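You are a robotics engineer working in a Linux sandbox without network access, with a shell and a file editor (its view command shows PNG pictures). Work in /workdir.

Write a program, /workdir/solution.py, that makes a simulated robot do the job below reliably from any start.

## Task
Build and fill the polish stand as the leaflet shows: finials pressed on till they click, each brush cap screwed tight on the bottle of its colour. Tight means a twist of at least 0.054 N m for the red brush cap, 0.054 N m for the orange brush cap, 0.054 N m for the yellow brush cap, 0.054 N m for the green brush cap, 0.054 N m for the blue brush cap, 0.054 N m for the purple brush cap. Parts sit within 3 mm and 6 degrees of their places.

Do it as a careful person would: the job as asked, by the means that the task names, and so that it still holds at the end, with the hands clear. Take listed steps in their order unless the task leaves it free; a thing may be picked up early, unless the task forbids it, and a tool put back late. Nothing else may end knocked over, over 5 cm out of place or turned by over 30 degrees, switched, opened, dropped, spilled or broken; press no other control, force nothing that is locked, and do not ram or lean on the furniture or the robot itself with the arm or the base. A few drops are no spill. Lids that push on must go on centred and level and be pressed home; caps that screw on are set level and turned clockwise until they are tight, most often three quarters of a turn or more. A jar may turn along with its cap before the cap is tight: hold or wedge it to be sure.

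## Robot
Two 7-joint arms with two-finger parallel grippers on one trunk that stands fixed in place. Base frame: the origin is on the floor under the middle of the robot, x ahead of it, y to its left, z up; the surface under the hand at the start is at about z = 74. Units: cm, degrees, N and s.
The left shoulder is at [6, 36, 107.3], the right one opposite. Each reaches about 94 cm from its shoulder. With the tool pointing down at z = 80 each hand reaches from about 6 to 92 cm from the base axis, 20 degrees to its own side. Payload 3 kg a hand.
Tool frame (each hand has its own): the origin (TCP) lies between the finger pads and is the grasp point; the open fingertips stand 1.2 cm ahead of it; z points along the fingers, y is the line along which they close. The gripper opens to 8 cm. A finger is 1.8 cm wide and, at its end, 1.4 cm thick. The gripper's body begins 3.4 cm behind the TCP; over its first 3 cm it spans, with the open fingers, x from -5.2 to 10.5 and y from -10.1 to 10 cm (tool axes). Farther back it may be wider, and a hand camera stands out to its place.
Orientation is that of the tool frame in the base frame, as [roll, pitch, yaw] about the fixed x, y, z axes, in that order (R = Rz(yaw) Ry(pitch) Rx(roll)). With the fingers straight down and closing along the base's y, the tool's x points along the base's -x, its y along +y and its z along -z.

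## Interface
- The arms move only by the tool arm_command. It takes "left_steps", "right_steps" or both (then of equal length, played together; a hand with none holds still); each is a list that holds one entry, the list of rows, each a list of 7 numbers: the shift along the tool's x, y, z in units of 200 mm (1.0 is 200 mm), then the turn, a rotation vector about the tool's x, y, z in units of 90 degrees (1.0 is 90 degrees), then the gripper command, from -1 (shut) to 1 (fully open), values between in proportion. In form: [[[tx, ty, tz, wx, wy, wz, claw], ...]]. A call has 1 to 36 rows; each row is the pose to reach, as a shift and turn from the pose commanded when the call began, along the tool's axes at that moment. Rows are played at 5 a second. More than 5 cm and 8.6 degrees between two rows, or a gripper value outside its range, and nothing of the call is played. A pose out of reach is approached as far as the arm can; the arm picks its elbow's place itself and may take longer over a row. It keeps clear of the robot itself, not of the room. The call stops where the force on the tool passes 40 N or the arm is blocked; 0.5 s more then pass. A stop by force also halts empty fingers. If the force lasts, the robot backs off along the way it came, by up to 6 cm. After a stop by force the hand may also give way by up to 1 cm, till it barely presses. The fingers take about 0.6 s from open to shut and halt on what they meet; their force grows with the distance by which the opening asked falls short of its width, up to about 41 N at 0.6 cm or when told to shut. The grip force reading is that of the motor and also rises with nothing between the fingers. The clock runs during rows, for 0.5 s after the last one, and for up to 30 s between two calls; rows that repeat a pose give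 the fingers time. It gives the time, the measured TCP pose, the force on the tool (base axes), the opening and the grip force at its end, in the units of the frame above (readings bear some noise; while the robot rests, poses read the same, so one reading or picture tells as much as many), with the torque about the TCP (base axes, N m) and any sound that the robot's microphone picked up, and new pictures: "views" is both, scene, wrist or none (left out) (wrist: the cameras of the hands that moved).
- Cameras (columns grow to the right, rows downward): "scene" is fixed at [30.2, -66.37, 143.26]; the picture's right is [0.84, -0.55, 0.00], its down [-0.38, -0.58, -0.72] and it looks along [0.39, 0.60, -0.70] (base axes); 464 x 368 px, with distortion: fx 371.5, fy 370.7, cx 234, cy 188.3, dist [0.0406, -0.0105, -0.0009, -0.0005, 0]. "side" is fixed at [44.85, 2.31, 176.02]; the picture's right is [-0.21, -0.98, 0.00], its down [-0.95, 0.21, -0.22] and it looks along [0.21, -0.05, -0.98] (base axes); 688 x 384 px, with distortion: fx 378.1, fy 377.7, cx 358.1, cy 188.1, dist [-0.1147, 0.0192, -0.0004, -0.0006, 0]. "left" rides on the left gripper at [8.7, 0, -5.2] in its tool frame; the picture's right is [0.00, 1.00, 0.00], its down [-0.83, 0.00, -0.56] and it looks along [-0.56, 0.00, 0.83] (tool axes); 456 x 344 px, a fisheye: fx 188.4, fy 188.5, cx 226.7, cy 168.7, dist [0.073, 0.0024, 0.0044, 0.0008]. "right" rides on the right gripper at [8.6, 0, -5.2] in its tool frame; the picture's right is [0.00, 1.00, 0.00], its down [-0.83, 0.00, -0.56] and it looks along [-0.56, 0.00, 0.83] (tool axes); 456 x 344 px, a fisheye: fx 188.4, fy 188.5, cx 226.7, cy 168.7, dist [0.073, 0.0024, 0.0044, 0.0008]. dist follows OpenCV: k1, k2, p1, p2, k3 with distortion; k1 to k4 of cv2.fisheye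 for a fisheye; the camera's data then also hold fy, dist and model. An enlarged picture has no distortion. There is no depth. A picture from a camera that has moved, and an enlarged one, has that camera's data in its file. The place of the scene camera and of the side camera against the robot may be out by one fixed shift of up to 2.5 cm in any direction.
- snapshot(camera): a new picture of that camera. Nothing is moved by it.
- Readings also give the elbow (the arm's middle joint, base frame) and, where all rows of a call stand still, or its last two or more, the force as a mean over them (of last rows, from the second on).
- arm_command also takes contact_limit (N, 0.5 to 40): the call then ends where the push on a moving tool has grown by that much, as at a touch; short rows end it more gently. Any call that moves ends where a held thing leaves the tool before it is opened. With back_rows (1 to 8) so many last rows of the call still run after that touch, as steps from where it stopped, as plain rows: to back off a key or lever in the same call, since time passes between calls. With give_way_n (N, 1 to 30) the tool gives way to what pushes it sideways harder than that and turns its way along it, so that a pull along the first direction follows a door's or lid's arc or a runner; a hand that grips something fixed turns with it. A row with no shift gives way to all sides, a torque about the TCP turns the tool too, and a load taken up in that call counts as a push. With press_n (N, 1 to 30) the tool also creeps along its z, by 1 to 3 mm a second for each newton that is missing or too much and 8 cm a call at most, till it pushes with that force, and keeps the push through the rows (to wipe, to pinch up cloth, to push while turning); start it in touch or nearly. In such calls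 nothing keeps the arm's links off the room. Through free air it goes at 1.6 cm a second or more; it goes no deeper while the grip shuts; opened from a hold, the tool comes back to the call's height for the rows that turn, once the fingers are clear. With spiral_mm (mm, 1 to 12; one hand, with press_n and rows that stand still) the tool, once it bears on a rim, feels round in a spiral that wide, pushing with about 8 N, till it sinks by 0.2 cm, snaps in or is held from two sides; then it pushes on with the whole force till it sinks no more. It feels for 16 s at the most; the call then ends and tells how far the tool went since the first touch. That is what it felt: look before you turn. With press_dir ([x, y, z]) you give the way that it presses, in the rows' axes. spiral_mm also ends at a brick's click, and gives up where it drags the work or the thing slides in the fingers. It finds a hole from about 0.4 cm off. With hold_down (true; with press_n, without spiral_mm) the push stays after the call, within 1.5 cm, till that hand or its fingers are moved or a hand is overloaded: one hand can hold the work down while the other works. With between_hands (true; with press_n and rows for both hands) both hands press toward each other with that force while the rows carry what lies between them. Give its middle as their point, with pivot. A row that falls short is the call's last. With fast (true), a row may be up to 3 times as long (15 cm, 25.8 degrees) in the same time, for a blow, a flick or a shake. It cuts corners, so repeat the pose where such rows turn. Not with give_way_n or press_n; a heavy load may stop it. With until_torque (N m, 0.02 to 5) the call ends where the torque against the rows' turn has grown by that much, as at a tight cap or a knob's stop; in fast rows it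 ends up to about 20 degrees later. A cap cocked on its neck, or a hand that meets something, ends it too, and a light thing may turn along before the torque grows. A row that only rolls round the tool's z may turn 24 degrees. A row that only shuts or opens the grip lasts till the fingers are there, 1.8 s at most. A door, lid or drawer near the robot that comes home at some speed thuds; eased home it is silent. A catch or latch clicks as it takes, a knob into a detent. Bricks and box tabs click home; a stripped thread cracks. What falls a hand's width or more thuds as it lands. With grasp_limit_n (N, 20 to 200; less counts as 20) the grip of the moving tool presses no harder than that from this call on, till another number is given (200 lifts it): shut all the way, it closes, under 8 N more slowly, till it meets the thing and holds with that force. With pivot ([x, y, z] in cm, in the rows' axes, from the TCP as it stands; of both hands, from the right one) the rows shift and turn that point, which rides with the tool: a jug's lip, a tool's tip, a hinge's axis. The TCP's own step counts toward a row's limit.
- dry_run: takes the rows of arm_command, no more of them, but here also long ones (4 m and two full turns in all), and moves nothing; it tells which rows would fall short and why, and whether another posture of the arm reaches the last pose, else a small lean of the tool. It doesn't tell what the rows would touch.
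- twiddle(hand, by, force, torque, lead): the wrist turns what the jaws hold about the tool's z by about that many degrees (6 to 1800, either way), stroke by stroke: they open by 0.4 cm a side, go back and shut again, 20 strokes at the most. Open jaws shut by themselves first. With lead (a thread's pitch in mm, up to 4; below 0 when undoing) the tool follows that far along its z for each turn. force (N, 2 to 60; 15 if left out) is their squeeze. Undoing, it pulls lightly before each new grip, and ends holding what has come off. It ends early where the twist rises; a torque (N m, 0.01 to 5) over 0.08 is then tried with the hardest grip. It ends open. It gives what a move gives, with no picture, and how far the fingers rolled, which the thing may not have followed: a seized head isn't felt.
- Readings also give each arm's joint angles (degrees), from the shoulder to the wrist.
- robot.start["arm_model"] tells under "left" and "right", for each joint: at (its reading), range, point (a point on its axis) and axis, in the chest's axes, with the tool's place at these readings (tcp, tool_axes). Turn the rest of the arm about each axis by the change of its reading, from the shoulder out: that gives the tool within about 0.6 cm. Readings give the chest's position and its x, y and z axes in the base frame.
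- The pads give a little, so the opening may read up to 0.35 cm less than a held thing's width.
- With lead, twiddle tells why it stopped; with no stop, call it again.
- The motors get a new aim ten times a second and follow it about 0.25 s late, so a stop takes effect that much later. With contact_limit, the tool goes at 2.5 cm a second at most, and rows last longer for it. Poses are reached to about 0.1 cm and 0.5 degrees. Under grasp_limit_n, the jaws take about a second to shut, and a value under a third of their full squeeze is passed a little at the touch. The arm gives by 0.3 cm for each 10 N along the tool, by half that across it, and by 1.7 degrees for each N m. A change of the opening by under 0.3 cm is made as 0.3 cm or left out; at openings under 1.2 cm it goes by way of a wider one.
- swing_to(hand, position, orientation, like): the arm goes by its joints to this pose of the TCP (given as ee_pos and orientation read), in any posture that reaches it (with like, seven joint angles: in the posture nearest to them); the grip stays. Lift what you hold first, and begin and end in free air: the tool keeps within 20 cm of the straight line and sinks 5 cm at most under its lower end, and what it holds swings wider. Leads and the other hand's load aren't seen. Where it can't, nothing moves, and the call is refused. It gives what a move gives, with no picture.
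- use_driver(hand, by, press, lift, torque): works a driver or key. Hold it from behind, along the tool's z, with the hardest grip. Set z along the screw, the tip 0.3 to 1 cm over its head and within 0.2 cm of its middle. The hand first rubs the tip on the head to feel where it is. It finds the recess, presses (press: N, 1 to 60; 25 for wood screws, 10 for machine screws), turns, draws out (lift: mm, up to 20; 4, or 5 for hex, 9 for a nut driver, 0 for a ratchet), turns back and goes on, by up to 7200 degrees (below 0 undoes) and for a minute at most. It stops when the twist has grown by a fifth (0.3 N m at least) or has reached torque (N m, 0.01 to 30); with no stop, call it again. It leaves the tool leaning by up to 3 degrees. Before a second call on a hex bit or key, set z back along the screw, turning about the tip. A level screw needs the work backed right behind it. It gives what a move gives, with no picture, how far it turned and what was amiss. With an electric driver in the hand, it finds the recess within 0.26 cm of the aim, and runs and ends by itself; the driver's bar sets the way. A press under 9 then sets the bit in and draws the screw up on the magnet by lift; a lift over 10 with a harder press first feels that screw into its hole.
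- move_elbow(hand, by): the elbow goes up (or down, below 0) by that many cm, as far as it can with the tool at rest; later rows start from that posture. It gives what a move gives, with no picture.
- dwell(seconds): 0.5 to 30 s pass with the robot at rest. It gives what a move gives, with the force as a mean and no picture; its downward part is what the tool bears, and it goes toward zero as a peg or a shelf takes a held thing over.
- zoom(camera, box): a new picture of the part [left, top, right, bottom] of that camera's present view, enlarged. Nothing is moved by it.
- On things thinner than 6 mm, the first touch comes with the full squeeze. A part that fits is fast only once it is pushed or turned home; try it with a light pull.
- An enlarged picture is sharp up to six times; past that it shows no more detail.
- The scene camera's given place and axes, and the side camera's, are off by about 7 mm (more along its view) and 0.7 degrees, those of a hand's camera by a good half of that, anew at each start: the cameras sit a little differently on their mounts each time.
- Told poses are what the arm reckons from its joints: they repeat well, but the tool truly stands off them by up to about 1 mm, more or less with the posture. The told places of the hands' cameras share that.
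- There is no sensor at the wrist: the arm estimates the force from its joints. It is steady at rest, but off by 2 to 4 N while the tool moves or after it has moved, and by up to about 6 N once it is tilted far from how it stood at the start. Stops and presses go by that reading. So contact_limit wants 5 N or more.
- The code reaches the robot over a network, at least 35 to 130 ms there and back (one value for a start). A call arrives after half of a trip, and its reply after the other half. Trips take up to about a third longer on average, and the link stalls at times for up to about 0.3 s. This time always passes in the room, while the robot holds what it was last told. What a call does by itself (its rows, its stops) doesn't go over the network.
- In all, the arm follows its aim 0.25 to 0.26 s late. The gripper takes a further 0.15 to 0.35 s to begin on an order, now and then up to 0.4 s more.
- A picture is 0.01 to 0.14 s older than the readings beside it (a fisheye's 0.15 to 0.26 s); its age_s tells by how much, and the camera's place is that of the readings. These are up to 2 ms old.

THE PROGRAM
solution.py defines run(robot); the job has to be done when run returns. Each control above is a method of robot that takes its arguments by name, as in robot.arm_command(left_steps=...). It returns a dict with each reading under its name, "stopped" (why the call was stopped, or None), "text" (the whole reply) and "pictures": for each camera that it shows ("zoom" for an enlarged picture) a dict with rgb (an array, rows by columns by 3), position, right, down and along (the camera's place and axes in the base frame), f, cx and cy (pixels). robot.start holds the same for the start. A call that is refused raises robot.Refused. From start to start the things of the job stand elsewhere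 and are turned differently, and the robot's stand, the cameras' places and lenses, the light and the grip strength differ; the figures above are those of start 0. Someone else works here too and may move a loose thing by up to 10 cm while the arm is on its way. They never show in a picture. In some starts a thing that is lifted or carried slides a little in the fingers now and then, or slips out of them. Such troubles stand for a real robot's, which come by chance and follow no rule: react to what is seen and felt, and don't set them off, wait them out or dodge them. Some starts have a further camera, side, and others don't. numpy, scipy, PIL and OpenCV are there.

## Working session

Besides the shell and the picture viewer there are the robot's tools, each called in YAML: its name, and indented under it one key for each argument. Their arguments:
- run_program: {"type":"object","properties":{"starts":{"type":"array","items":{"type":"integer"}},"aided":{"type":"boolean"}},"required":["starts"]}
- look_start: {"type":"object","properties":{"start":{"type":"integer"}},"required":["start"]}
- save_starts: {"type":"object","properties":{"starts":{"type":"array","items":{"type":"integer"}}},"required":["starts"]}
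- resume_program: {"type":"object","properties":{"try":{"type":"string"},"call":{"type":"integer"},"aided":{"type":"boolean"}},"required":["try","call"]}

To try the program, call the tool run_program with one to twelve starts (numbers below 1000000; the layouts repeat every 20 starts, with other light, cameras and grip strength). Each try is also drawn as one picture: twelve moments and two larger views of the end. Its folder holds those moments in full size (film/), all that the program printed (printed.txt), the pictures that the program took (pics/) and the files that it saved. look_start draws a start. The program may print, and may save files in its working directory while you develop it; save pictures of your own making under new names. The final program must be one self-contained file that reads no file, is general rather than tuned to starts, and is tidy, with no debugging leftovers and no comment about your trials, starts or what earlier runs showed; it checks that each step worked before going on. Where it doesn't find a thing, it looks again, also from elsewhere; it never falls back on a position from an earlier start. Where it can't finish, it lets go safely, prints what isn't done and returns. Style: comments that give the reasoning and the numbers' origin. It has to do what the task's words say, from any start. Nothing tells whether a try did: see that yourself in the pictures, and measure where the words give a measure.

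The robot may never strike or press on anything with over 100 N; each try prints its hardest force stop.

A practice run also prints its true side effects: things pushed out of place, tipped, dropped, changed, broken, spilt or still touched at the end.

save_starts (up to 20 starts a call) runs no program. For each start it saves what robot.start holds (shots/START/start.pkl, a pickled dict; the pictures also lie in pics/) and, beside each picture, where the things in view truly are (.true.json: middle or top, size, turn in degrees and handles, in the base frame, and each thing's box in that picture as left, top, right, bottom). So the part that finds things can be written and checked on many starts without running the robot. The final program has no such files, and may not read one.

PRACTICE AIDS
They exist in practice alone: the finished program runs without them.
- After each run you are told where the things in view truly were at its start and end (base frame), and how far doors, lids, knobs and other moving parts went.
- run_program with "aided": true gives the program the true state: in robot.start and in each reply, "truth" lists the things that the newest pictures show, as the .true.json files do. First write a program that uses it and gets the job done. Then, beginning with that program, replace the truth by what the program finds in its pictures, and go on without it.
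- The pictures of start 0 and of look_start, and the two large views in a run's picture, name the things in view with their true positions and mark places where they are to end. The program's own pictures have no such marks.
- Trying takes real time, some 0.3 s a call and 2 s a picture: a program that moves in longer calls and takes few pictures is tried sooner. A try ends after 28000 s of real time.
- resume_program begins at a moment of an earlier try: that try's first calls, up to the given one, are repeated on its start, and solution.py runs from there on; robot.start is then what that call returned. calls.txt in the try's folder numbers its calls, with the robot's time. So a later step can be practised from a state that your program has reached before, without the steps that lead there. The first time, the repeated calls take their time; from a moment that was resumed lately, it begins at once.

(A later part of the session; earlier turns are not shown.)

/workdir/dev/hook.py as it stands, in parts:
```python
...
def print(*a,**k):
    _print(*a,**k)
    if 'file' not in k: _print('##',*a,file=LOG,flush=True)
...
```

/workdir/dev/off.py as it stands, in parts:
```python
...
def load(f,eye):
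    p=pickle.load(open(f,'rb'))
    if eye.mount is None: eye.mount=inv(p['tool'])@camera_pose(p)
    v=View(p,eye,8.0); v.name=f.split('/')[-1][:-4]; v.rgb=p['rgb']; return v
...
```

```bash
cd /workdir && cat src/f_arm.py src/g_plan.py
```

```text
# ----------------------------------------------------------------------------------------------
# Moving an arm.
# ----------------------------------------------------------------------------------------------

DOWN = pose(rotation=np.diag([-1.0, 1.0, -1.0]))  # fingers down, camera toward the robot

WIDE = (112, 14, 342, 250)  # the part of a hand's picture that its body leaves free
CAMERA_AT = (8.65, 0, -5.15)  # a hand's camera in the tool frame, from the task sheet

# From the arm's model: the wrist's middle lies 20.7 behind the TCP and 8.8 toward the shoulder,
# and can get 71.9 from the shoulder. The last joint turns 164 either way from its middle.
WRIST_BACK, WRIST_ASIDE, STRETCH, ROLL = 20.7, 8.8, 71.2, 152.0


class Setback(Exception):
    """A step did not go as planned; it is worth looking again and trying anew."""


def tool_down(yaw=0.0, tilt=0.0):
    """A tool orientation; a tilt above 0 points the fingers away from the camera's side."""
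    return turn(yaw * Z) @ turn(-tilt * Y) @ DOWN


def yaw_of(T):
    return math.degrees(math.atan2(T[1, 0], T[0, 0]))


def lean_of(axis):
    """The least turn, as a rotation vector, that takes z to this direction."""
    return unit(np.cross(Z, axis)) * math.degrees(math.acos(np.clip(axis[2], -1, 1)))


class Obstacles:
    """What a hand has to keep clear of: these things and the table."""

    def __init__(self, things):
        self.cloud = np.vstack([np.zeros((0, 3))] + [apply(t.T, t.shape.cloud()) for t in things])
        self.faces = np.vstack([np.zeros((0, 5, 3))] + [[FACES @ t.T[:3, :3].T] * len(t.shape.halves) for t in things])
        self.halves = np.vstack([np.zeros((0, 5))] + [t.shape.halves for t in things])
        centres = np.vstack([np.zeros((0, 3))] + [apply(t.T, t.shape.centres) for t in things])
        self.middles = (self.faces * centres[:, None]).sum(2)

    def room(self, shape, T):
        """The gap, up to 3 cm, between a shape at pose T and the nearest obstacle."""
        corners = shape.corners().reshape(-1, 3)
        cloud = apply(inv(T), self.cloud)
        cloud = cloud[((cloud > corners.min(0) - 3) & (cloud < corners.max(0) + 3)).all(1)]
        corners = apply(T, corners)
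        to_solids = (abs(self.faces @ corners.T - self.middles[..., None]) - self.halves[..., None]).max(1)
        return min(shape.distances(cloud).min(initial=3), to_solids.min(initial=3), corners[:, 2].min() - TABLE)


class Arm:
    """One arm with its gripper and camera. Poses that it takes and gives are true ones: sag, the
    arm's own error as last seen in a picture, is put on and taken off here."""

    def __init__(self, robot, side):
        self.robot, self.side, self.sign = robot, side, 1 if side == "left" else -1
        self.shoulder = robot.start["chest position"] + np.array([6.0, 36.0 * self.sign, 0.0])
        self.reading, self.sag = robot.start, np.eye(4)
        self.aim = self.told  # rows count from the pose last commanded, not from the one reached
        self.claw = 1.0
        self.lens = robot.start["pictures"][side]
        self.mount = pose(CAMERA_AT, (inv(self.told) @ camera_pose(self.lens))[:3, :3])
        self.error = np.eye(4)
        self.table = None  # the table's colour in this camera
        self.held = self.grip = None  # the thing in the fingers, and its pose in the tool frame

    @property
    def told(self):
        angles = self.reading[self.side + "_orientation"]
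        return pose(self.reading[self.side + "_ee_pos"], Rotation.from_euler("xyz", angles, degrees=True).as_matrix())

    @property
    def tool(self):
        return self.sag @ self.told

    @property
    def gap(self):
        return self.reading[self.side + "_finger_gap"]

    @property
    def force(self):
        return np.array(self.reading[self.side + "_contact_force"])

    def wrist(self, T):
        """Where the wrist's middle is for this pose, and how far the last joint is off its middle."""
        along, span = T[:3, 2], T[:3, 3] - self.shoulder
        outward = unit(span - (span @ along) * along)
        roll = math.degrees(math.atan2(np.cross(outward, T[:3, 0]) @ along, -outward @ T[:3, 0]))
        return T[:3, 3] - WRIST_BACK * along - WRIST_ASIDE * outward, wrap(roll + 45 * self.sign)

    def strain(self, T):
        """0 for an easy pose, more toward the ends of the arm's range, infinite beyond them."""
        wrist, roll = self.wrist(T)
        stretch = norm(wrist - self.shoulder)
        if stretch > STRETCH or abs(roll) > ROLL:
            return math.inf
        return max(0, stretch - 67) ** 2 / 8 + (roll / 130) ** 4

    def within_reach(self, T):
        """The pose, drawn toward the shoulder as far as the arm's length asks."""
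        span = self.wrist(T)[0] - self.shoulder
        return pose(-unit(span * [1, 1, 0]) * 1.05 * max(0, norm(span) - STRETCH)) @ T

    def room(self, T, obstacles, gap, load=None):
        """The gap between the obstacles and the hand, the wrist (a ball of 8 cm) and the load."""
        wrist = self.wrist(T)[0]
        room = min(obstacles.room(hand_shape(round(gap, 1)), T), wrist[2] - TABLE - 8,
                   np.linalg.norm(obstacles.cloud - wrist, axis=1).min(initial=99) - 8)
        return min(room, obstacles.room(load.shape, T @ self.grip)) if load else room

    def path(self, start, end, step=4.0):
        """Poses from start to end. Turning about the vertical and leaning are blended apart, so
        that a load stays upright and the last joint does not go round by its stop."""
        ends = []
        for T in (start, end):
            lean = lean_of(-T[:3, 2])
            yaw = yaw_of(turn(-lean) @ T @ DOWN)
            span = T[:3, 3] - self.shoulder
            middle = math.degrees(math.atan2(span[1], span[0])) - 45 * self.sign
            ends.append(np.r_[T[:3, 3], middle + wrap(yaw - middle), apply(turn(-yaw * Z), lean)])
        change = ends[1] - ends[0]
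        count = max(1, math.ceil(max(norm(change[:3]) / step, (abs(change[3]) + norm(change[4:])) / 8)))
        return [pose(p[:3]) @ turn(p[3] * Z) @ turn(p[4:]) @ DOWN
                for p in ends[0] + np.outer(np.arange(1, count + 1) / count, change)]

    def call(self, control, **arguments):
        self.reading = getattr(self.robot, control)(**arguments)
        if self.held:
            self.held.T = self.tool @ self.grip
        return self.reading["stopped"]

    def follow(self, poses, **options):
        """Plays the poses as rows. Gives the reason if the robot stopped on the way."""
        poses = [inv(self.sag) @ T for T in poses]
        for first in range(0, len(poses), 20):  # 20 rows turn by less than half a circle
            steps = [inv(self.aim) @ T for T in poses[first:first + 20]]
            rows = [[*map(float, T[:3, 3] / 20), *map(float, turn_of(T) / 90), self.claw] for T in steps]
            self.aim = self.aim @ steps[-1]
            stopped = self.call("arm_command", **{self.side + "_steps": [rows]}, **options)
            if not stopped and "out of reach" in self.reading["text"]:
                stopped = "out of reach"
            if stopped:
                self.aim = self.told
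                return stopped
        return None

    def line(self, T, step=3.0, rest=1, **options):
        """Goes straight to a pose; the rows of rest let the arm, which lags, catch up."""
        return self.follow(self.path(self.sag @ self.aim, T, step) + [T] * rest, **options)

    def go(self, T, step=3.0, **options):
        """As line, where nothing should be met."""
        stopped = self.line(T, step, **options)
        if stopped:
            raise Setback(f"the {self.side} hand was stopped: {stopped}")

    def travel(self, T, things):
        """Goes to a pose over whatever stands between, no higher than it takes to clear that."""
        obstacles = Obstacles([thing for thing in things if thing is not self.held])
        start = self.sag @ self.aim
        wanted = min(1.5, *(self.room(end, obstacles, self.gap, self.held) - 0.05 for end in (start, T)))
        routes = [[start, T]] + [
            [start, *(self.within_reach(shift(z=max(start[2, 3], T[2, 3]) + rise - end[2, 3]) @ end)
                      for end in (start, T)), T] for rise in (0, 2, 4, 7, 10, 14, 18, 23, 28)]
        for route in routes:
            # Only the way up and the way down may pass as near to things as the two ends lie.
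            short = len(route) == 2 and norm(start[:3, 3] - T[:3, 3]) < 3
            margins = [wanted, 1.5, wanted] if len(route) > 2 else [wanted if short else 1.5]
            legs = list(zip(route, route[1:]))
            if all(self.room(self.within_reach(P), obstacles, self.gap, self.held) >= margin
                   for leg, margin in zip(legs, margins) for P in self.path(*leg, 1.5)):
                break
        else:
            raise Setback(f"no free way for the {self.side} hand")
        legs = [leg for leg in legs if not np.allclose(*leg, atol=0.01)]
        for leg in legs:
            poses = [self.within_reach(P) for P in self.path(*leg)]
            stopped = self.follow(poses + poses[-1:] * (3 if leg is legs[-1] else 0))
            if stopped:
                raise Setback(f"the {self.side} hand was stopped: {stopped}")

    def set_gap(self, gap, **options):
        """Opens or shuts the fingers; such a row lasts till they are there."""
        self.claw = float(np.clip(gap / 4 - 1, -1, 1))
        return self.follow([self.sag @ self.aim] * 2, **options)

    def picture(self, box):
        picture = self.robot.zoom(camera=self.side, box=[float(b) for b in box])["pictures"]["zoom"]
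        return View(picture, self, self.gap)

    def look(self, points, margin=12):
        """An enlarged picture that holds these points, as far as the fisheye sees them."""
        x, y, z = apply(inv(self.tool @ self.mount @ self.error), np.reshape(points, (-1, 3))).T
        angle = np.minimum(np.arctan2(np.hypot(x, y), z), 1.3)
        radius = angle * (1 + self.lens["dist"][0] * angle ** 2) * self.lens["f"]
        pixels = unit(np.c_[x, y]) * radius[:, None] + (self.lens["cx"], self.lens["cy"])
        size = np.array([self.lens["rgb"].shape[1], WIDE[3] + 25])
        low, high = np.clip(pixels.min(0) - margin, 0, size), np.clip(pixels.max(0) + margin, 0, size)
        half = np.clip((high - low).max() / 2, 40, size / 2)  # under 40, enlarging adds no detail
        middle = np.clip((low + high) / 2, half, size - half)
        return self.picture([*(middle - half), *(middle + half)])

    def facing(self, point, distance, yaw, tilt):
        """The tool pose from which the camera looks at a point from this far off."""
        T = tool_down(yaw, tilt)
        return pose(point - apply(T @ self.mount, distance * Z)) @ T


# ----------------------------------------------------------------------------------------------
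# Choosing grasps.
# ----------------------------------------------------------------------------------------------

Grasp = collections.namedtuple("Grasp", "pose width cost")  # the tool's pose in the thing's frame
Move = collections.namedtuple("Move", "arm grasp seat cost")  # seat: the thing's pose on its base
OPEN_BY = 1.2  # the fingers come down this much wider than the thing
LET_GO_BY = 0.7


def grasps(kind):
    """The ways to hold a kind of thing, apart from those that its symmetry repeats.

    Each puts a point of the pads, 0.4 ahead of the TCP, at a point of the thing, with the hand
    tilted about the line along which the fingers close. Tilts lengthen the reach, and the steep
    ones take up what lies on its side.
    """
    def ways(point, yaw, width, tilts, best_tilt=0, cost=0.0):
        return [Grasp(pose(point) @ tool_down(yaw, tilt) @ shift(z=-0.4), width,
                      cost + (abs(tilt - best_tilt) / 40) ** 2) for tilt in tilts]

    steep = (-55, -45, -30, -15, 0, 15, 25, 35, 45, 55)
    if kind == "riser":
        # Leaning back lets the camera see the riser's end, which tells if it slides along.
        return [g for x in (-1, -2.5, 1) for g in ways((x, 0, 2.2), 0, 4.6, (-20, -10, 0, 15), -20, abs(x + 1) / 4)]
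    if kind == "bar":
        # With the fingers in two wells, nothing sticks out at the sides, where there is no room.
        web = WELL_PITCH - 2 * WELL_HALF
        return ([g for x in (-3, 3) for g in ways((x, 0, 1.1), 90, web, (0, 10), 0)]
                + ways((-1, 0, 1.3), 0, 4.6, (-20, 0), -20, 2))
    if kind == "finial":
        return [g for z in (1.1, 1.3, 1.45) for g in ways((0, 0, z), 0, 1.6, steep, 0, 2 * (z - 1.1))]
    if kind == "bottle":
        return [g for z in (2.8, 3.2) for g in ways((0, 0, z), 0, 2.6, steep, 0, z - 2.8)]
    return ways((0, 0, 2.3), 0, 1.75, steep)


def hand_cost(arm, T, gap, obstacles):
    """How awkward it is to have the hand here and to come and go by the way straight up."""
    cost = arm.strain(T) + arm.strain(shift(z=6) @ T)
    if cost < math.inf:
        room = min(arm.room(shift(z=z) @ T, obstacles, gap) for z in (0, 3))
        cost += math.inf if room < 0.15 else 0.25 / min(room, 1.5)
    return cost


def plan(arms, thing, start, base, seat, things):
    """The easiest way for one of the arms to take a thing from pose start to a seat on a base (a
    pose in the base's frame), or None."""
    obstacles = Obstacles([other for other in things if other is not thing])
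    spins = [turn(angle * Z) for angle in thing.shape.turns]
    best = None
    for arm, grasp in sorted(itertools.product(arms, grasps(thing.kind)), key=lambda pair: pair[1].cost):
        cost, chosen = grasp.cost, []
        for T, extra in ((start, OPEN_BY), (base @ seat, LET_GO_BY)):
            if cost < (best.cost if best else math.inf):
                costs = [hand_cost(arm, T @ spin @ grasp.pose, grasp.width + extra, obstacles) for spin in spins]
                cost += min(costs)
                chosen.append(spins[int(np.argmin(costs))])
        if cost < (best.cost if best else math.inf):
            at_start, at_seat = chosen
            best = Move(arm, grasp._replace(pose=at_start @ grasp.pose), seat @ at_seat @ inv(at_start), cost)
    return best
```

```bash
cd /workdir && cat src/h_scene.py src/i_job.py
```

```text
# ----------------------------------------------------------------------------------------------
# Keeping track of where things are.
# ----------------------------------------------------------------------------------------------

FRONT_ROW, BACK_ROW = ("red", "orange", "yellow"), ("green", "blue", "purple")  # from the left
COLOURS = FRONT_ROW + BACK_ROW
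WORK_AREA = (40, 92, -66, 46)  # the part of the table that the hands can get at


def rests_of(thing):
    """The poses in which a thing may stand on the table, each with the turns to try."""
    level = shift(z=TABLE)
    if thing.kind == "leaflet":
        return [(shift(z=0.3) @ level @ turn(-30 * X), np.arange(-140, -39, 5))]
    if thing.kind == "board":
        return [(shift(z=D['hold_z']) @ level, np.arange(-150, -29, 6))]
    if thing.kind == "cap":
        return [(shift(z=RACK_HEIGHT) @ level, [0])]
    return [(level, {"bottle": np.arange(0, 90, 15), "finial": [0]}.get(thing.kind, np.arange(-180, 0, 5)))]


class Scene:
    """The things, the two arms, and the looking that keeps the poses true."""

    def __init__(self, robot):
        self.right, self.left = self.arms = Arm(robot, "right"), Arm(robot, "left")
        self.slab, self.leaflet = Thing("slab", "white"), Thing("leaflet", "white")
        self.sign, self.holder, self.rack = Thing("sign", "black"), Thing("holder", None), Thing("rack", None)
        self.riser = Thing("riser", "black")
        self.bars = [Thing("bar", "brown", "well bar") for _ in range(2)]
        self.bottles = {c: Thing("bottle", c, c + " bottle") for c in COLOURS}
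        self.caps = {c: Thing("cap", c, c + " cap") for c in COLOURS}
        self.finials = [Thing("finial", "brass") for _ in range(2)]
        # In the order of finding them: big things first, so that no small one is seen in them.
        self.all = [self.slab, self.leaflet, self.sign, self.holder, self.riser, *self.bars,
                    *self.bottles.values(), *self.caps.values(), self.rack, *self.finials]

    @property
    def things(self):
        return [thing for thing in self.all if thing.T is not None]

    def riders(self, base):
        return [rider for thing in self.things if thing.base is base for rider in [thing] + self.riders(thing)]

    def move_to(self, thing, T):
        motion = T @ inv(thing.T)
        for part in [thing] + self.riders(thing):
            part.T = motion @ part.T

    def use(self, arm):
        """Takes the other arm out of the way, to its own side of the table."""
        other = self.left if arm is self.right else self.right
        aside = shift(46, 52 * other.sign, TABLE + 32) @ tool_down()
        if norm(other.told[:3, 3] - aside[:3, 3]) > 2:
            other.travel(aside, self.things)
        return arm

    def overlook(self, arm, y, x=57.7):
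        """A wide picture from above, from a height that clears everything on the table."""
        self.use(arm).travel(arm.within_reach(shift(x, y, TABLE + 33) @ tool_down()), self.things)
        return arm.picture(WIDE)

    def circle(self, arm, point, stations):
        """Pictures of a point from several sides: (distance, yaw, tilt) for each."""
        views = []
        for station in stations:
            T = arm.facing(point, *station)
            arm.travel(arm.within_reach(shift(z=max(0, TABLE + 22 - T[2, 3])) @ T), self.things)
            views.append(arm.look(point + grid((-11, 11), (-11, 11), [0])))
        return views

    def survey(self):
        """Finds everything and works out how the cameras sit on their mounts.

        A mount's error of several mm shifts all that the camera sees in a way that turns with
        the hand, so pictures of the same things from several sides give it away.
        """
        right, left = self.arms
        wide = [self.overlook(right, y) for y in (-50, -24)]
        right.table = np.median([view.image[:300] for view in wide], (0, 1, 2))
        self.find_slab(wide)
        mounts = [Freedom(np.eye(4), [0.5] * 6, eye=arm) for arm in self.arms]
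        coarse = (1.4, 1.0, 0.7, 0.5, 0.3, 0.2, 0.1)
        views = wide[1:] + self.circle(right, apply(self.slab.T, 3 * Z),
                                       ((29, 0, 0), (36, 35, 15), (29, 90, -5), (29, -80, -25)))
        trials = []
        for T in (self.slab.T, self.slab.T @ turn(180 * Z)):  # only its posts tell front from back
            self.slab.T, right.error, mounts[0].total = T, np.eye(4), np.zeros(6)
            freedoms = [mounts[0], on_table(self.slab, 1.0)]
            for count in range(1, len(views) + 1):  # one more side at a time keeps each edge within reach
                support, _ = fit(views[:count], [self.slab], self.things, freedoms, coarse)[self.slab]
            trials.append((support, self.slab.T, right.error, mounts[0].total))
        note("slab", *[t[0] for t in trials])
        _, self.slab.T, right.error, mounts[0].total = max(trials, key=lambda trial: trial[0])

        wide += [self.overlook(left, y) for y in (28, self.slab.T[1, 3] + 16)]
        left.table = np.median([view.image[:300] for view in wide[2:]], (0, 1, 2))
        fit(wide[3:], [self.slab], self.things, mounts[1:], coarse)
        for thing in self.all:
            self.find_in(wide, thing)
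        bottles = [b.T[:3, 3] for b in self.bottles.values() if b.T is not None] or [self.slab.T[:3, 3]]
        views += self.circle(left, np.mean(bottles, 0) + 2 * Z, ((29, 60, -25), (36, -20, 15), (29, -100, -5)))
        views += wide[:1] + wide[2:]
        subjects = [thing for thing in self.things if thing is not self.leaflet]
        freedoms = mounts + [on_table(thing) for thing in subjects]
        fit(views, subjects, self.things, freedoms, (0.5, 0.35, 0.25))
        freedoms += [Freedom(view.tool, [0.03] * 6, views=[view]) for view in views]  # each posture's sag
        fit(views, subjects, self.things, freedoms, (0.2, 0.12, 0.08, 0.05))
        for thing in self.all:
            self.find_in(views, thing)

    def find_slab(self, views):
        def loosely(thing):  # the camera's height and tilt are not known well yet
            return Freedom(pose(thing.T[:3, 3]), (0.5, 0.5, 0.5, 0.5, 0.5, 3), [thing])

        T = search(views[-1:], self.slab, [], rests_of(self.slab), (50, 80, -40, 14), loosely)
        if T is None:
            raise Setback("the slab is not to be seen")
        self.slab.T = shift(*T[:2, 3], TABLE) @ turn(yaw_of(T) * Z)

    def find_in(self, views, thing):
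        """Looks in these pictures for a thing whose place is not known."""
        if thing.T is not None or thing is self.holder:
            return
        if thing is self.sign:
            board = Thing("board", "black")  # the part that stands out of the holder
            T = search(views, board, self.things, rests_of(board), (70, 102, -36, 36))
            if T is not None:
                self.holder.T = T @ shift(z=-D['hold_z'])
                self.sign.T, self.sign.base = self.holder.T @ shift(z=0.4), self.holder
        elif thing is self.rack:
            self.find_rack(views)
        else:
            area = (75, 105, -60, 25) if thing is self.leaflet else WORK_AREA
            visible = Thing("knob", thing.colour) if thing.kind == "cap" else thing
            thing.T = search(views, visible, self.things, rests_of(thing), area)

    def find_rack(self, views):
        """The rack has the table's colour, so it is found by the row of caps that stand in it."""
        caps = [cap for cap in self.caps.values() if cap.T is not None]
        if len(caps) == len(self.caps):
            points = np.array([cap.T[:2, 3] for cap in caps])
            along = np.linalg.svd(points - points.mean(0))[2][0]
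            self.rack.T = shift(*points.mean(0), TABLE) @ turn(math.degrees(math.atan2(along[1], along[0])) * Z)
            for cap in caps:
                cap.base = self.rack

    def measure(self, arm, views, subjects, reaches=(0.18, 0.12, 0.08, 0.05)):
        """Refits things, and what the hand holds, to pictures taken from about one posture."""
        freedoms = [Freedom(pose(arm.tool[:3, 3]), (0, 0, 0.05, 0.04, 0.04, 0), [arm.held] * bool(arm.held), views)]
        for thing in self.things:
            riders = self.riders(thing)
            if thing is arm.held:
                thing.T = views[-1].tool @ arm.grip
                freedoms.append(Freedom(views[-1].tool, (0.06, 0.06, 0.06, 0.4, 0.7, 0.4), [thing]))
            elif thing.base is None and any(t in subjects for t in [thing] + riders):
                freedoms.append(on_table(thing, also=riders))
            elif thing in subjects:  # it has only its play on the base
                freedoms.append(on_table(thing, 0.04, 2.0 if thing.kind == "bottle" else 0.1, riders))
        support = fit(views, subjects, self.things, freedoms, reaches)
        arm.sag = views[-1].tool @ inv(arm.told)
        if arm.held:
            arm.grip = inv(views[-1].tool) @ arm.held.T
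        return support



# ----------------------------------------------------------------------------------------------
# Taking things and setting them down.
# ----------------------------------------------------------------------------------------------

# Where a thing is to go: its base (None for the table), its pose on it, and how far it has to be
# lowered from the first touch.
Place = collections.namedtuple("Place", "base seat depth")
COARSE = (0.5, 0.3, 0.2, 0.12, 0.08, 0.05)


def corners_of(thing):
    return apply(thing.T, thing.shape.corners().reshape(-1, 3))


def frame_of(base):
    return np.eye(4) if base is None else base.T


def seat_of(place):
    return frame_of(place.base) @ place.seat


def height_over(place, thing):
    return thing.T[2, 3] - seat_of(place)[2, 3]


def tool_at(arm, place, height):
    """The tool pose that holds the arm's load this high over its seat."""
    return shift(z=height) @ seat_of(place) @ inv(arm.grip)


class Hands(Scene):

    def confirm(self, arm, thing):
        """Looks whether a thing is where it is thought to be, and measures it there."""
        views = [arm.look(corners_of(thing), 25)]
        evidence, T = weigh(views, thing, self.things, near(thing, thing.T))
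        note("confirm", thing.name, evidence, vec(inv(thing.T) @ T))
        if evidence < PRESENT:
            raise Setback(f"the {thing.name} is not where it was")
        self.move_to(thing, T)
        self.measure(arm, views, [thing])

    def pick(self, thing, move):
        arm, grasp = self.use(move.arm), move.grasp
        arm.set_gap(grasp.width + OPEN_BY)
        arm.travel(shift(z=6) @ thing.T @ grasp.pose, self.things)
        self.confirm(arm, thing)
        arm.go(shift(z=3.5) @ thing.T @ grasp.pose, 1.0, rest=0, contact_limit=10)
        arm.go(thing.T @ grasp.pose, 0.4, rest=2, contact_limit=10)
        arm.set_gap(0)
        if abs(arm.gap - grasp.width) > 0.4:
            raise Setback(f"the fingers did not close on the {thing.name}")
        # While it still stands on its base its height is known, which makes this the best moment
        # to measure how it lies in the fingers.
        self.measure(arm, [arm.look(corners_of(thing))], [thing])
        arm.held, arm.grip, thing.base = thing, inv(arm.tool) @ thing.T, None
        note("grip", vec(arm.grip @ grasp.pose))
        arm.go(shift(z=4) @ arm.sag @ arm.aim, 0.8)

    def check_grip(self, arm, views):
        """Finds out whether the load has slid or swung between the pads."""
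        thing, tool = arm.held, views[-1].tool

        def between_pads(trial):
            return Freedom(tool, (0.3, 0.05, 0.3, 0.4, 4, 0.4), [trial])

        def weighed(slides):
            starts = [tool @ shift(x, 0, z) @ turn(swing * Y) @ arm.grip for x, z, swing in slides]
            return weigh(views, thing, self.things, starts, between_pads, (0.25, 0.18, 0.12, 0.08))

        evidence, T = weighed([(0, 0, 0)])
        note("in hand", evidence, vec(inv(tool) @ T @ inv(arm.grip)))
        if evidence < 0.85:
            slides = grid((0, -0.5, 0.5, -1, 1), (0, 0.5, -0.5, 1), (0, -6, 6))
            evidence, T = weighed(sorted(slides, key=lambda s: norm(s / (1, 1, 12))))
            note("slid?", evidence, vec(inv(tool) @ T @ inv(arm.grip)))
        if evidence < PRESENT:
            raise Setback(f"the {thing.name} has slipped in the fingers")
        # A small difference is more likely the fit's own error, which the next fit keeps down.
        if abs(corners_of(Thing(thing.kind, None, T=T)) - corners_of(Thing(thing.kind, None, T=tool @ arm.grip))).max() > 0.15:
            arm.grip = inv(tool) @ T

    def aim_at(self, arm, place):
        """Measures the load and the place in the same pictures, so that the camera's own errors
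        fall out of the difference."""
        thing = arm.held
        mouth = apply(shift(z=place.depth) @ seat_of(place), grid((-1.5, 1.5), (-1.5, 1.5), thing.shape.corners()[..., 2].min()))
        views, bases = [arm.look([*corners_of(thing), *mouth])], []
        self.check_grip(arm, views)
        if place.base is not None:
            stand = [self.slab] + [t for t in self.riders(self.slab) if t.kind in ("riser", "bar")]
            bases = [self.rack] if place.base is self.rack else stand + [place.base] * (place.base not in stand)
            views.insert(0, arm.look(corners_of(bases[0])))
            self.measure(arm, views, bases, (0.5, 0.3, 0.2))
        self.measure(arm, views, bases + [thing])

    def put(self, arm, place):
        """Lowers the load into its place."""
        thing = arm.held
        arm.travel(tool_at(arm, place, place.depth + 1.5), self.things)
        self.aim_at(arm, place)
        arm.go(tool_at(arm, place, place.depth + 0.4), 0.3, rest=2)
        note("hover", vec(inv(seat_of(place)) @ thing.T))
        stopped = arm.line(tool_at(arm, place, max(place.depth - 0.6, 0)), 0.1, contact_limit=8)
        note("entry", vec(inv(seat_of(place)) @ thing.T), stopped)
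        for _ in range(3):
            if 0.15 < height_over(place, thing) < place.depth - 0.4:
                arm.line(tool_at(arm, place, 0), 0.25, contact_limit=18)
                note("deep", vec(inv(seat_of(place)) @ thing.T))
        if height_over(place, thing) > 0.3:
            raise Setback(f"the {thing.name} did not go in")

    def press_home(self, arm, place):
        """Pushes the held finial down till it clicks, which takes about 20 N. The arm gives way
        by 0.5 cm for each 10 N, so each step adds about 5 N."""
        for depth in np.arange(0.5, 2.6, 0.25):
            arm.line(tool_at(arm, place, -depth), 0.12)
            clicked = "snap" in arm.reading["text"]
            if clicked or arm.force[2] > 30:
                break
        arm.line(tool_at(arm, place, 0), 0.25)
        if not clicked:
            raise Setback("the finial did not click")

    def let_go(self, arm, place):
        thing, arm.held = arm.held, None
        arm.set_gap(arm.gap + LET_GO_BY)
        thing.T, thing.base = frame_of(place.base) @ place.seat, place.base
        arm.go(shift(z=5) @ arm.sag @ arm.aim, 1.0)

    def fetch(self, thing, place):
        """Takes a thing into a hand that can bring it to its place. Gives that arm and the place
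        with the seat turned as it suits the hand."""
        move = plan(self.arms, thing, thing.T, frame_of(place.base), place.seat, self.things)
        if move is None:
            self.relay(thing, place)
            move = plan(self.arms, thing, thing.T, frame_of(place.base), place.seat, self.things)
        if move is None:
            raise Setback(f"neither hand can bring the {thing.name} to its place")
        note("plan", thing.name, move.arm.side, vec(move.grasp.pose), move.cost)
        self.pick(thing, move)
        return move.arm, place._replace(seat=move.seat)

    def relay(self, thing, place):
        """Hands a thing on by way of a spot that both arms reach."""
        others = [other for other in self.things if other is not thing]
        obstacles = Obstacles(others)
        if thing.kind == "cap":
            spots = [Place(self.rack, shift(RACK_PITCH * (k - 2.5), 0, RACK_HEIGHT), 2.8) for k in range(6)]
            spots = [s for s in spots if all(norm((self.rack.T @ s.seat - cap.T)[:3, 3]) > 2 for cap in self.caps.values())]
        else:
            spots = [Place(None, shift(x, y, TABLE), 0) for x, y in grid(spread(44, 68, 4), spread(-16, 16, 4))]
            spots = [s for s in spots if obstacles.room(thing.shape, shift(z=3) @ s.seat) > 2.9 and
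                     np.linalg.norm(obstacles.cloud[:, :2] - s.seat[:2, 3], axis=1).min() > 6]
            spots.sort(key=lambda s: norm(s.seat[:2, 3] - (54, 0)))
        options = []
        for spot in spots[:8]:
            T = frame_of(spot.base) @ spot.seat
            first = plan(self.arms, thing, thing.T, frame_of(spot.base), spot.seat, self.things)
            second = first and plan(self.arms, thing, T, frame_of(place.base), place.seat, self.things)
            if second:
                options.append((first.cost + second.cost, first, spot))
        if options:
            _, move, spot = min(options, key=lambda option: option[0])
            spot = spot._replace(seat=move.seat)
            note("relay", thing.name, move.arm.side, vec(spot.seat))
            self.pick(thing, move)
            self.put(move.arm, spot)
            self.let_go(move.arm, spot)


class Job(Hands):
    pass
```

```bash
cd /workdir && cat dev/hook.py dev/x1.py dev/x3.py dev/x4.py dev/x5.py dev/sub.py dev/pv.py dev/rp.py; ls runs | tail -30
```

```text
# ======== dev hooks ========
import pickle, base64, zlib, time, traceback
np.set_printoptions(precision=2,suppress=True,linewidth=170)
def vec(T): return np.r_[T[:3,3],turn_of(T)]
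LOG=open('log.txt','w'); NP=[0]; NC=[0]
def log(*a): print(*a,file=LOG,flush=True)
def note(*a): log('  >',*[('%.2f'%x if isinstance(x,float) else x[:40] if isinstance(x,str) else x) for x in a])
_print=print
def print(*a,**k):
    _print(*a,**k)
    if 'file' not in k: _print('##',*a,file=LOG,flush=True)
STD=('time_s','left_','right_','chest','left joints','right joints')
class Spy:
    def __init__(s,r): s.r=r; s.start=r.start; s.Refused=r.Refused
    def __getattr__(s,n):
        f=getattr(s.r,n)
        def g(**k):
            NC[0]+=1
            try: r=f(**k)
            except Exception as e: log(NC[0],'EXC',n,str(e)[:300]); raise
            if n in('zoom','snapshot'):
                NP[0]+=1; p=list(r['pictures'].values())[0]
                if SAVE: pickle.dump(p,open('p%03d.pkl'%NP[0],'wb'))
                return r
            h='left' if 'left_steps' in k or k.get('hand')=='left' else 'right'
            extra=[l for l in r['text'].split('\n') if not l.startswith(STD)]
            o={a:b for a,b in k.items() if not a.endswith('steps')}
            if h+'_ee_pos' in r: log(NC[0],'%.0f'%r['time_s'],h[0],'' if n=='arm_command' else n,len(k[h+'_steps'][0]) if h+'_steps' in k else '',o or '',r[h+'_ee_pos'],r[h+'_orientation'],'F',r[h+'_contact_force'],'g',r[h+'_finger_gap'],r[h+'_grip_force'],' | '.join(extra).replace('the force on the tool changed by as much as was asked; the commanded pose now lies on the row\'s line, as far along as the tool got','TOUCH'))
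            else: log(NC[0],n,r['text'])
            return r
        return g
SAVE=True
_pic=Arm.picture
def pic(s,box):
    v=_pic(s,box); v.n=NP[0]; return v
Arm.picture=pic
def overlay(v,subjects,things,reach=2.5):
    g=v.image**(1/GAMMA); im=np.ascontiguousarray(np.clip(g[:,:,::-1]*(135/np.percentile(g,75)),0,255).astype(np.uint8))
    for t in subjects:
        P,tg,w=v.edges(t,things)
        if not len(P): continue
        _,off,d=v.match(P,tg,reach)
        for a,o,dd in zip(v.project(P),off,d): cv2.circle(im,tuple(np.round(a*16).astype(int)),12,(0,255,0) if dd>0 and abs(o)<reach*.6 else (0,0,255),-1,cv2.LINE_AA,4)
    cv2.putText(im,str(v.n),(4,16),0,.55,(255,255,255)); return im
_measure=Scene.measure
def measure(s,arm,views,subjects,*a,**k):
    before={t:t.T.copy() for t in subjects}; grip=arm.grip if arm.held else None
    if SAVE: pickle.dump((state(s),arm.side,[(v.n,v.sag,arm.gap) for v in views],[s.all.index(t) for t in subjects if t in s.all]),open('m%03d.pkl'%views[-1].n,'wb'))
    r=_measure(s,arm,views,subjects,*a,**k)
    log('   measure',[v.n for v in views],'sag',vec(inv(arm.told)@arm.tool)[2:5],*['%s %.2f/%d %s'%(t.name,*r[t],(vec(arm.grip@inv(grip)) if t is arm.held else vec(inv(before[t])@t.T)[[0,1,5]])) for t in subjects])
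    for v in views: cv2.imwrite('o%03d.jpg'%v.n,overlay(v,subjects,s.things))
    return r
Scene.measure=measure
def state(j):
    return dict(things=[(t.T,j.all.index(t.base) if t.base else None) for t in j.all],
      arms=[{k:(j.all.index(v) if k=='held' and v else {a:(b if a!='rgb' else b.shape) for a,b in v.items()} if k=='lens' else {a:b for a,b in v.items() if a not in('pictures','arm_model','truth','text')} if k=='reading' else v) for k,v in a.__dict__.items() if k!='robot'} for a in j.arms],
      extra={k:v for k,v in j.__dict__.items() if isinstance(v,(int,float,str,bool))})
def restore(robot,st):
    class R: start=None
    j=Job.__new__(Job); init=Arm.__init__; Arm.__init__=lambda s,r,side:None; Job.__init__(j,robot); Arm.__init__=init
    for t,(T,b) in zip(j.all,st['things']): t.T=T; t.base=None if b is None else j.all[b]
    for a,d in zip(j.arms,st['arms']):
        a.__dict__.update(d); a.robot=robot; a.held=None if d['held'] is None else j.all[d['held']]; a.lens=dict(d['lens'],rgb=np.zeros(d['lens']['rgb']))
    j.__dict__.update(st['extra']); return j
def save(j,name):
    pickle.dump(state(j),open('st_%s.pkl'%name,'wb')); log('== saved',name,'call',NC[0])
def resumed(robot): return restore(Spy(robot),pickle.loads(zlib.decompress(base64.b64decode(STATE))))
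def dump(j):
    for t in j.all: log('  ',t.name,None if t.T is None else (t.T[:3,3].round(2),round(yaw_of(t.T),1)))
def run(robot):
    j=Job(Spy(robot)); j.survey(); dump(j); save(j,'survey')
    steps=[(j.riser,Place(j.slab,shift(0,POST_Y,2.2),5.8)),(j.bars[0],Place(j.slab,shift(0,PIN_Y,2.2),1.7)),(j.bars[1],Place(j.slab,shift(0,POST_Y,5.6),2.4))]
    for k,(t,place) in enumerate(steps):
        arm,place=j.fetch(t,place); left=j.put(arm,place)
        if left>.3: return
        j.let_go(arm,place); j.confirm(arm,t); save(j,'s%d'%k)
    t=j.finials[0]; place=Place(j.slab,shift(-POST_X,POST_Y,7.0),1.0)
    arm,place=j.fetch(t,place); save(j,'fin')
    def tool_for(h): return j.slab.T@shift(z=h)@place.seat@inv(arm.grip)
    arm.travel(tool_for(2.5),j.things); j.aim_at(arm,place)
    arm.go(tool_for(1.4),.3,rest=2)
    for h in np.arange(1.1,-1.0,-.15):
        s=arm.line(tool_for(h),.1,rest=2); note('h',float(h),vec(inv(j.slab.T@place.seat)@t.T))
        if s or arm.reading[arm.side+'_contact_force'][2]>33: break
    arm.go(tool_for(.2),.2); j.let_go(arm,place); j.confirm(arm,t)
def run(robot):
    j=resumed(robot)
    for t,x in zip(j.finials,(-POST_X,POST_X)):
        arm,place=j.fetch(t,Place(j.slab,shift(x,POST_Y,7.0),1.0)); j.put(arm,place); j.press_home(arm,place); j.let_go(arm,place); j.confirm(arm,t)
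    save(j,'fin')
    for bar,row in ((j.bars[1],BACK_ROW),(j.bars[0],FRONT_ROW)):
        for c,x in zip(row,(-6,0,6)):
            t=j.bottles[c]; x*=np.sign(bar.T[:3,0]@j.slab.T[:3,0])
            arm,place=j.fetch(t,Place(bar,shift(x,0,0),1.4)); j.put(arm,place); j.let_go(arm,place); j.confirm(arm,t)
    save(j,'bot')
def run(robot):
    j=resumed(robot); t=j.caps['orange']; b=j.bottles['orange']
    arm,place=j.fetch(t,Place(b,shift(z=4.7),2.8))
    arm.look(apply(t.T,grid((-1,1),(-1,1),(-3,3.6))))
    arm.travel(tool_at(arm,place,4.0),j.things); j.aim_at(arm,place)
    arm.look(apply(t.T,grid((-1,1),(-1,1),(-4.5,0))))
    arm.go(tool_at(arm,place,3.1),.3,rest=2)
    arm.line(tool_at(arm,place,.3),.2,contact_limit=8); note('in',vec(inv(seat_of(place))@t.T))
    arm.look(apply(t.T,grid((-1,1),(-1,1),(-2,2))))
    for h in np.arange(.1,-1.6,-.15):
        s=arm.line(tool_at(arm,place,h),.1,rest=2); note('h',float(h),vec(inv(seat_of(place))@t.T))
        if s or arm.force[2]>6: break
    arm.look(apply(t.T,grid((-1,1),(-1,1),(-2,2))))
    save(j,'cap'); print(arm.reading['text'])
def run(robot):
    j=resumed(robot); t=j.caps['orange']; b=j.bottles['orange']; arm=j.left
    arm.line(shift(z=-.1)@arm.tool,.2); arm.held=None
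    def show(k):
        arm.aim=arm.told; a=arm.reading; arm.follow([arm.sag@arm.aim]*2,views='wrist'); r=arm.reading
        _print(k,a['left_orientation'][2],a['left_ft_torque'][2],a.get('fingers rolled'),a.get('strokes'),a['stopped'],[(x['name'][7:10],x['yaw']) for x in r.get('truth',[]) if 'orange' in x['name'] or 'slab' in x['name']],a.get('heard',''))
    for q in (0.12,0.2,0.3):
        arm.call('twiddle',hand='left',by=720,force=15,torque=q,lead=3); show(q)
    arm.line(arm.tool@turn(-40*Z)); arm.set_gap(0)
    for k in range(14):
        arm.follow([arm.sag@arm.aim@turn(2*Z)]*5); show(k)
def sub(f,a,b,n=1):
    f='/workdir/'+f; s=open(f).read(); assert a in s,(f,a); open(f,'w').write(s.replace(a,b,n))
def between(f,a,b,new):
    f='/workdir/'+f; s=open(f).read(); i=s.index(a); k=s.index(b,i) if b else len(s); open(f,'w').write(s[:i]+new+s[k:])
"pv.py DIR COLS SIZE n n n : raw pictures"
import sys,pickle; sys.path.insert(0,'/workdir')
from mont import mont
import cv2,numpy as np
ims=[]
for n in sys.argv[4:]:
    if n[0]=='o': ims.append(cv2.imread(f'{sys.argv[1]}/o{int(n[1:]):03d}.jpg')); continue
    im=pickle.load(open(f'{sys.argv[1]}/p{int(n):03d}.pkl','rb'))['rgb'][:,:,::-1]
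    im=np.ascontiguousarray(np.clip(im*(140/np.percentile(im,75)),0,255).astype(np.uint8)); cv2.putText(im,n,(4,16),0,.55,(255,255,255)); ims.append(im)
mont(ims,int(sys.argv[2]),int(sys.argv[3]))
"replay helpers: loads all src and the hook, rebuilds a measure's inputs"
import sys,glob,pickle,os,time
sys.path.insert(0,'/workdir'); os.chdir('/tmp')
for f in sorted(glob.glob('/workdir/src/[a-z]*_*.py'))+['/workdir/dev/hook.py']: exec(compile(open(f).read(),f,'exec'))
SAVE=False; Scene.measure=_measure; print=_print
os.chdir('/workdir')
from mont import mont
def view_of(d,n,arm,sag=np.eye(4),gap=8.0):
    v=View(pickle.load(open(f'{d}/p{n:03d}.pkl','rb')),arm,gap); v.sag=sag; v.n=n; return v
def replay(d,n):
    st,side,vs,subj=pickle.load(open(f'{d}/m{n:03d}.pkl','rb'))
    j=restore(None,st); arm=getattr(j,side)
    return j,arm,[view_of(d,k,arm,sag,gap) for k,sag,gap in vs],[j.all[i] for i in subj]
def big(v,subjects,things,z=2,box=None):
    g=v.image**(1/GAMMA); im=np.ascontiguousarray(np.clip(g[:,:,::-1]*(150/np.percentile(g,75)),0,255).astype(np.uint8))
    im=cv2.resize(im,None,fx=z,fy=z,interpolation=cv2.INTER_CUBIC)
    for t in subjects:
        P,tg,w=v.edges(t,things)
        if not len(P): continue
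        ac,off,d=v.match(P,tg,3)
        for a,c,o,dd in zip(v.project(P),ac,off,d):
            q=lambda p:tuple(np.round(((p+.5)*z-.5)*16).astype(int))
            cv2.circle(im,q(a),16,(0,255,0) if dd>0 else (0,0,255),-1,cv2.LINE_AA,4)
            if dd>0: cv2.line(im,q(a),q(a+c*o),(255,0,255),1,cv2.LINE_AA,4)
    if box: im=im[box[1]*z:box[3]*z,box[0]*z:box[2]*z]
    return im
009_start45
009_start46
009_start47
009_start48
009_start49
010_start50
010_start51
010_start52
010_start53
010_start54
010_start55
010_start56
010_start57
010_start58
010_start59
011_start2
011_start41
012_start2
013_start2
013_start41
014_start2
014_start41
015_start2
015_start41
016_start41
017_start41
018_start41
019_start41
020_start41
021_start41
```

View /workdir/start0/pics/000_scene.png

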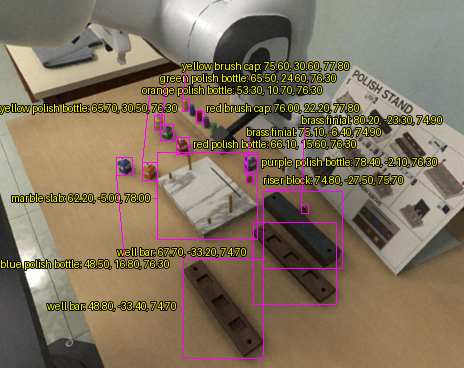

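```bash
cd /workdir && cat dev/lf.py mont.py tr.py; ls -t v | head -50; ls runs | head -40; cat shots/0/pics/000_side.true.json | python3 -c "import json,sys; d=json.load(sys.stdin); [print(x) for x in (d if isinstance(d,list) else d.get('things',d))]" | cut -c1-260
```

```text
import sys,glob,pickle,cv2,numpy as np
sys.path.insert(0,'/workdir/dev'); sys.path.insert(0,'/workdir')
from base0 import *
from mont import mont
ims=[]
for d in sorted(glob.glob('/workdir/runs/0[01][90]_start[45]?'),key=lambda s:s[-2:]):
    best=None
    for n in('R_s0','R_s1'):
        p=pickle.load(open(f'{d}/{n}.pkl','rb')); im=p['rgb'].astype(float); im=im/np.median(im.reshape(-1,3),0)*[170,135,90]
        ims.append(np.clip(im[330:456,100:456][::-1,::-1,::-1],0,255).astype(np.uint8)) if n=='R_s0' else None
mont(ims,4,456,'/workdir/v/b.png')
import sys,cv2,numpy as np
def mont(files,cols=3,size=456,out='/workdir/v/a.png'):
    ims=[]
    for f in files:
        im=cv2.imread(f) if isinstance(f,str) else f
        s=size/max(im.shape[:2]); im=cv2.resize(im,None,fx=s,fy=s,interpolation=cv2.INTER_AREA if s<1 else cv2.INTER_CUBIC)
        ims.append(im)
    H=max(i.shape[0] for i in ims); W=max(i.shape[1] for i in ims)
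    ims=[cv2.copyMakeBorder(i,0,H-i.shape[0],0,W-i.shape[1],0) for i in ims]
    while len(ims)%cols: ims.append(np.zeros_like(ims[0]))
    cv2.imwrite(out,np.vstack([np.hstack(ims[i:i+cols]) for i in range(0,len(ims),cols)]))
if __name__=='__main__':
    mont(sys.argv[3:],int(sys.argv[1]),int(sys.argv[2]))
import json,glob,pickle
def truth(i):
    T=[]
    for f in sorted(glob.glob(f'shots/{i}/pics/*.true.json')):
        for t in json.load(open(f))['things']:
            t=dict(t); t.pop('box',None)
            if t not in T: T.append(t)
    return T
if __name__=='__main__':
    from collections import defaultdict
    D=defaultdict(list)
    for i in range(20):
        for t in truth(i): D[t['name']].append((i,t))
    for n,L in D.items():
        print(n,len(L),set(tuple(t['size']) for i,t in L),set(tuple(t['foot_top_z']) for i,t in L))
        print('   ',' '.join(f"{i}:({t['centre'][0]:.0f},{t['centre'][1]:.0f},{t['yaw']:.0f})" for i,t in L))
    for i in range(20):
        s=pickle.load(open(f'shots/{i}/start.pkl','rb'))
        print(i,s['left_ee_pos'],s['right_ee_pos'],s['chest position'],{c:(p['rgb'].shape[:2],round(p['f'])) for c,p in s['pictures'].items()},s['pictures']['scene']['position'])
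a.png
b.png
side_c.png
side_b.png
side_a.png
002_start2
003_start2
004_start2
005_start2
006_start2
007_start2
008_start20
008_start21
009_start40
009_start41
009_start42
009_start43
009_start44
009_start45
009_start46
009_start47
009_start48
009_start49
010_start50
010_start51
010_start52
010_start53
010_start54
010_start55
010_start56
010_start57
010_start58
010_start59
011_start2
011_start41
012_start2
013_start2
013_start41
014_start2
014_start41
015_start2
015_start41
016_start41
017_start41
018_start41
{'name': 'marble slab', 'centre': [62.2, -5.0, 78.0], 'size': [23.6, 16.0, 8.0], 'yaw': -88.0, 'tilt': 0, 'foot_top_z': [74.0, 82.0], 'box': [324, 170, 423, 247]}
{'name': 'riser block', 'centre': [74.8, -27.5, 75.7], 'size': [22.4, 4.6, 3.4], 'yaw': -90.0, 'tilt': 0, 'foot_top_z': [74.0, 77.4], 'box': [400, 130, 478, 165]}
{'name': 'well bar', 'centre': [48.8, -33.4, 74.7], 'size': [22.4, 4.6, 1.4], 'yaw': -88.0, 'tilt': 0, 'foot_top_z': [74.0, 75.4], 'box': [443, 220, 520, 252]}
{'name': 'well bar', 'centre': [67.7, -33.2, 74.7], 'size': [22.4, 4.6, 1.4], 'yaw': -88.0, 'tilt': 0, 'foot_top_z': [74.0, 75.4], 'box': [426, 159, 485, 186]}
{'name': 'colour sign', 'centre': [93.0, 7.6, 82.6], 'size': [14.0, 0.4, 16.5], 'yaw': -100.0, 'tilt': 0, 'foot_top_z': [74.4, 90.9], 'box': [271, 86, 331, 114]}
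{'name': 'red polish bottle', 'centre': [66.1, 15.6, 76.3], 'size': [2.6, 2.6, 4.7], 'yaw': -91.0, 'tilt': 0, 'foot_top_z': [74.0, 78.7], 'box': [289, 202, 302, 216]}
{'name': 'orange polish bottle', 'centre': [53.3, 10.7, 76.3], 'size': [2.6, 2.6, 4.7], 'yaw': -63.0, 'tilt': 0, 'foot_top_z': [74.0, 78.7], 'box': [314, 245, 330, 259]}
{'name': 'yellow polish bottle', 'centre': [65.7, 30.5, 76.3], 'size': [2.6, 2.6, 4.7], 'yaw': -117.0, 'tilt': 0, 'foot_top_z': [74.0, 78.7], 'box': [235, 215, 250, 229]}
{'name': 'green polish bottle', 'centre': [65.5, 24.6, 76.3], 'size': [2.6, 2.6, 4.7], 'yaw': -60.0, 'tilt': 0, 'foot_top_z': [74.0, 78.7], 'box': [256, 211, 271, 226]}
{'name': 'blue polish bottle', 'centre': [48.5, 16.8, 76.3], 'size': [2.6, 2.6, 4.7], 'yaw': -67.0, 'tilt': 0, 'foot_top_z': [74.0, 78.7], 'box': [296, 268, 311, 282]}
{'name': 'purple polish bottle', 'centre': [78.4, -2.1, 76.3], 'size': [2.6, 2.6, 4.7], 'yaw': -92.0, 'tilt': 0, 'foot_top_z': [74.0, 78.7], 'box': [345, 146, 355, 160]}
{'name': 'brass finial', 'centre': [75.1, -6.4, 74.9], 'size': [1.6, 1.6, 1.9], 'yaw': -79.0, 'tilt': 0, 'foot_top_z': [74.0, 75.9], 'box': [365, 160, 370, 166]}
{'name': 'brass finial', 'centre': [80.2, -23.3, 74.9], 'size': [1.6, 1.6, 1.9], 'yaw': -62.0, 'tilt': 0, 'foot_top_z': [74.0, 75.9], 'box': [418, 130, 424, 138]}
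{'name': 'red brush cap', 'centre': [76.0, 22.2, 77.8], 'size': [1.8, 1.8, 6.4], 'yaw': -87.0, 'tilt': 0, 'foot_top_z': [74.6, 81.0], 'box': [258, 172, 268, 181]}
{'name': 'orange brush cap', 'centre': [76.6, 9.6, 77.8], 'size': [1.8, 1.8, 6.4], 'yaw': -87.0, 'tilt': 0, 'foot_top_z': [74.6, 81.0], 'box': [305, 160, 312, 170]}
{'name': 'yellow brush cap', 'centre': [75.6, 30.6, 77.8], 'size': [1.8, 1.8, 6.4], 'yaw': -87.0, 'tilt': 0, 'foot_top_z': [74.6, 81.0], 'box': [227, 180, 237, 189]}
```

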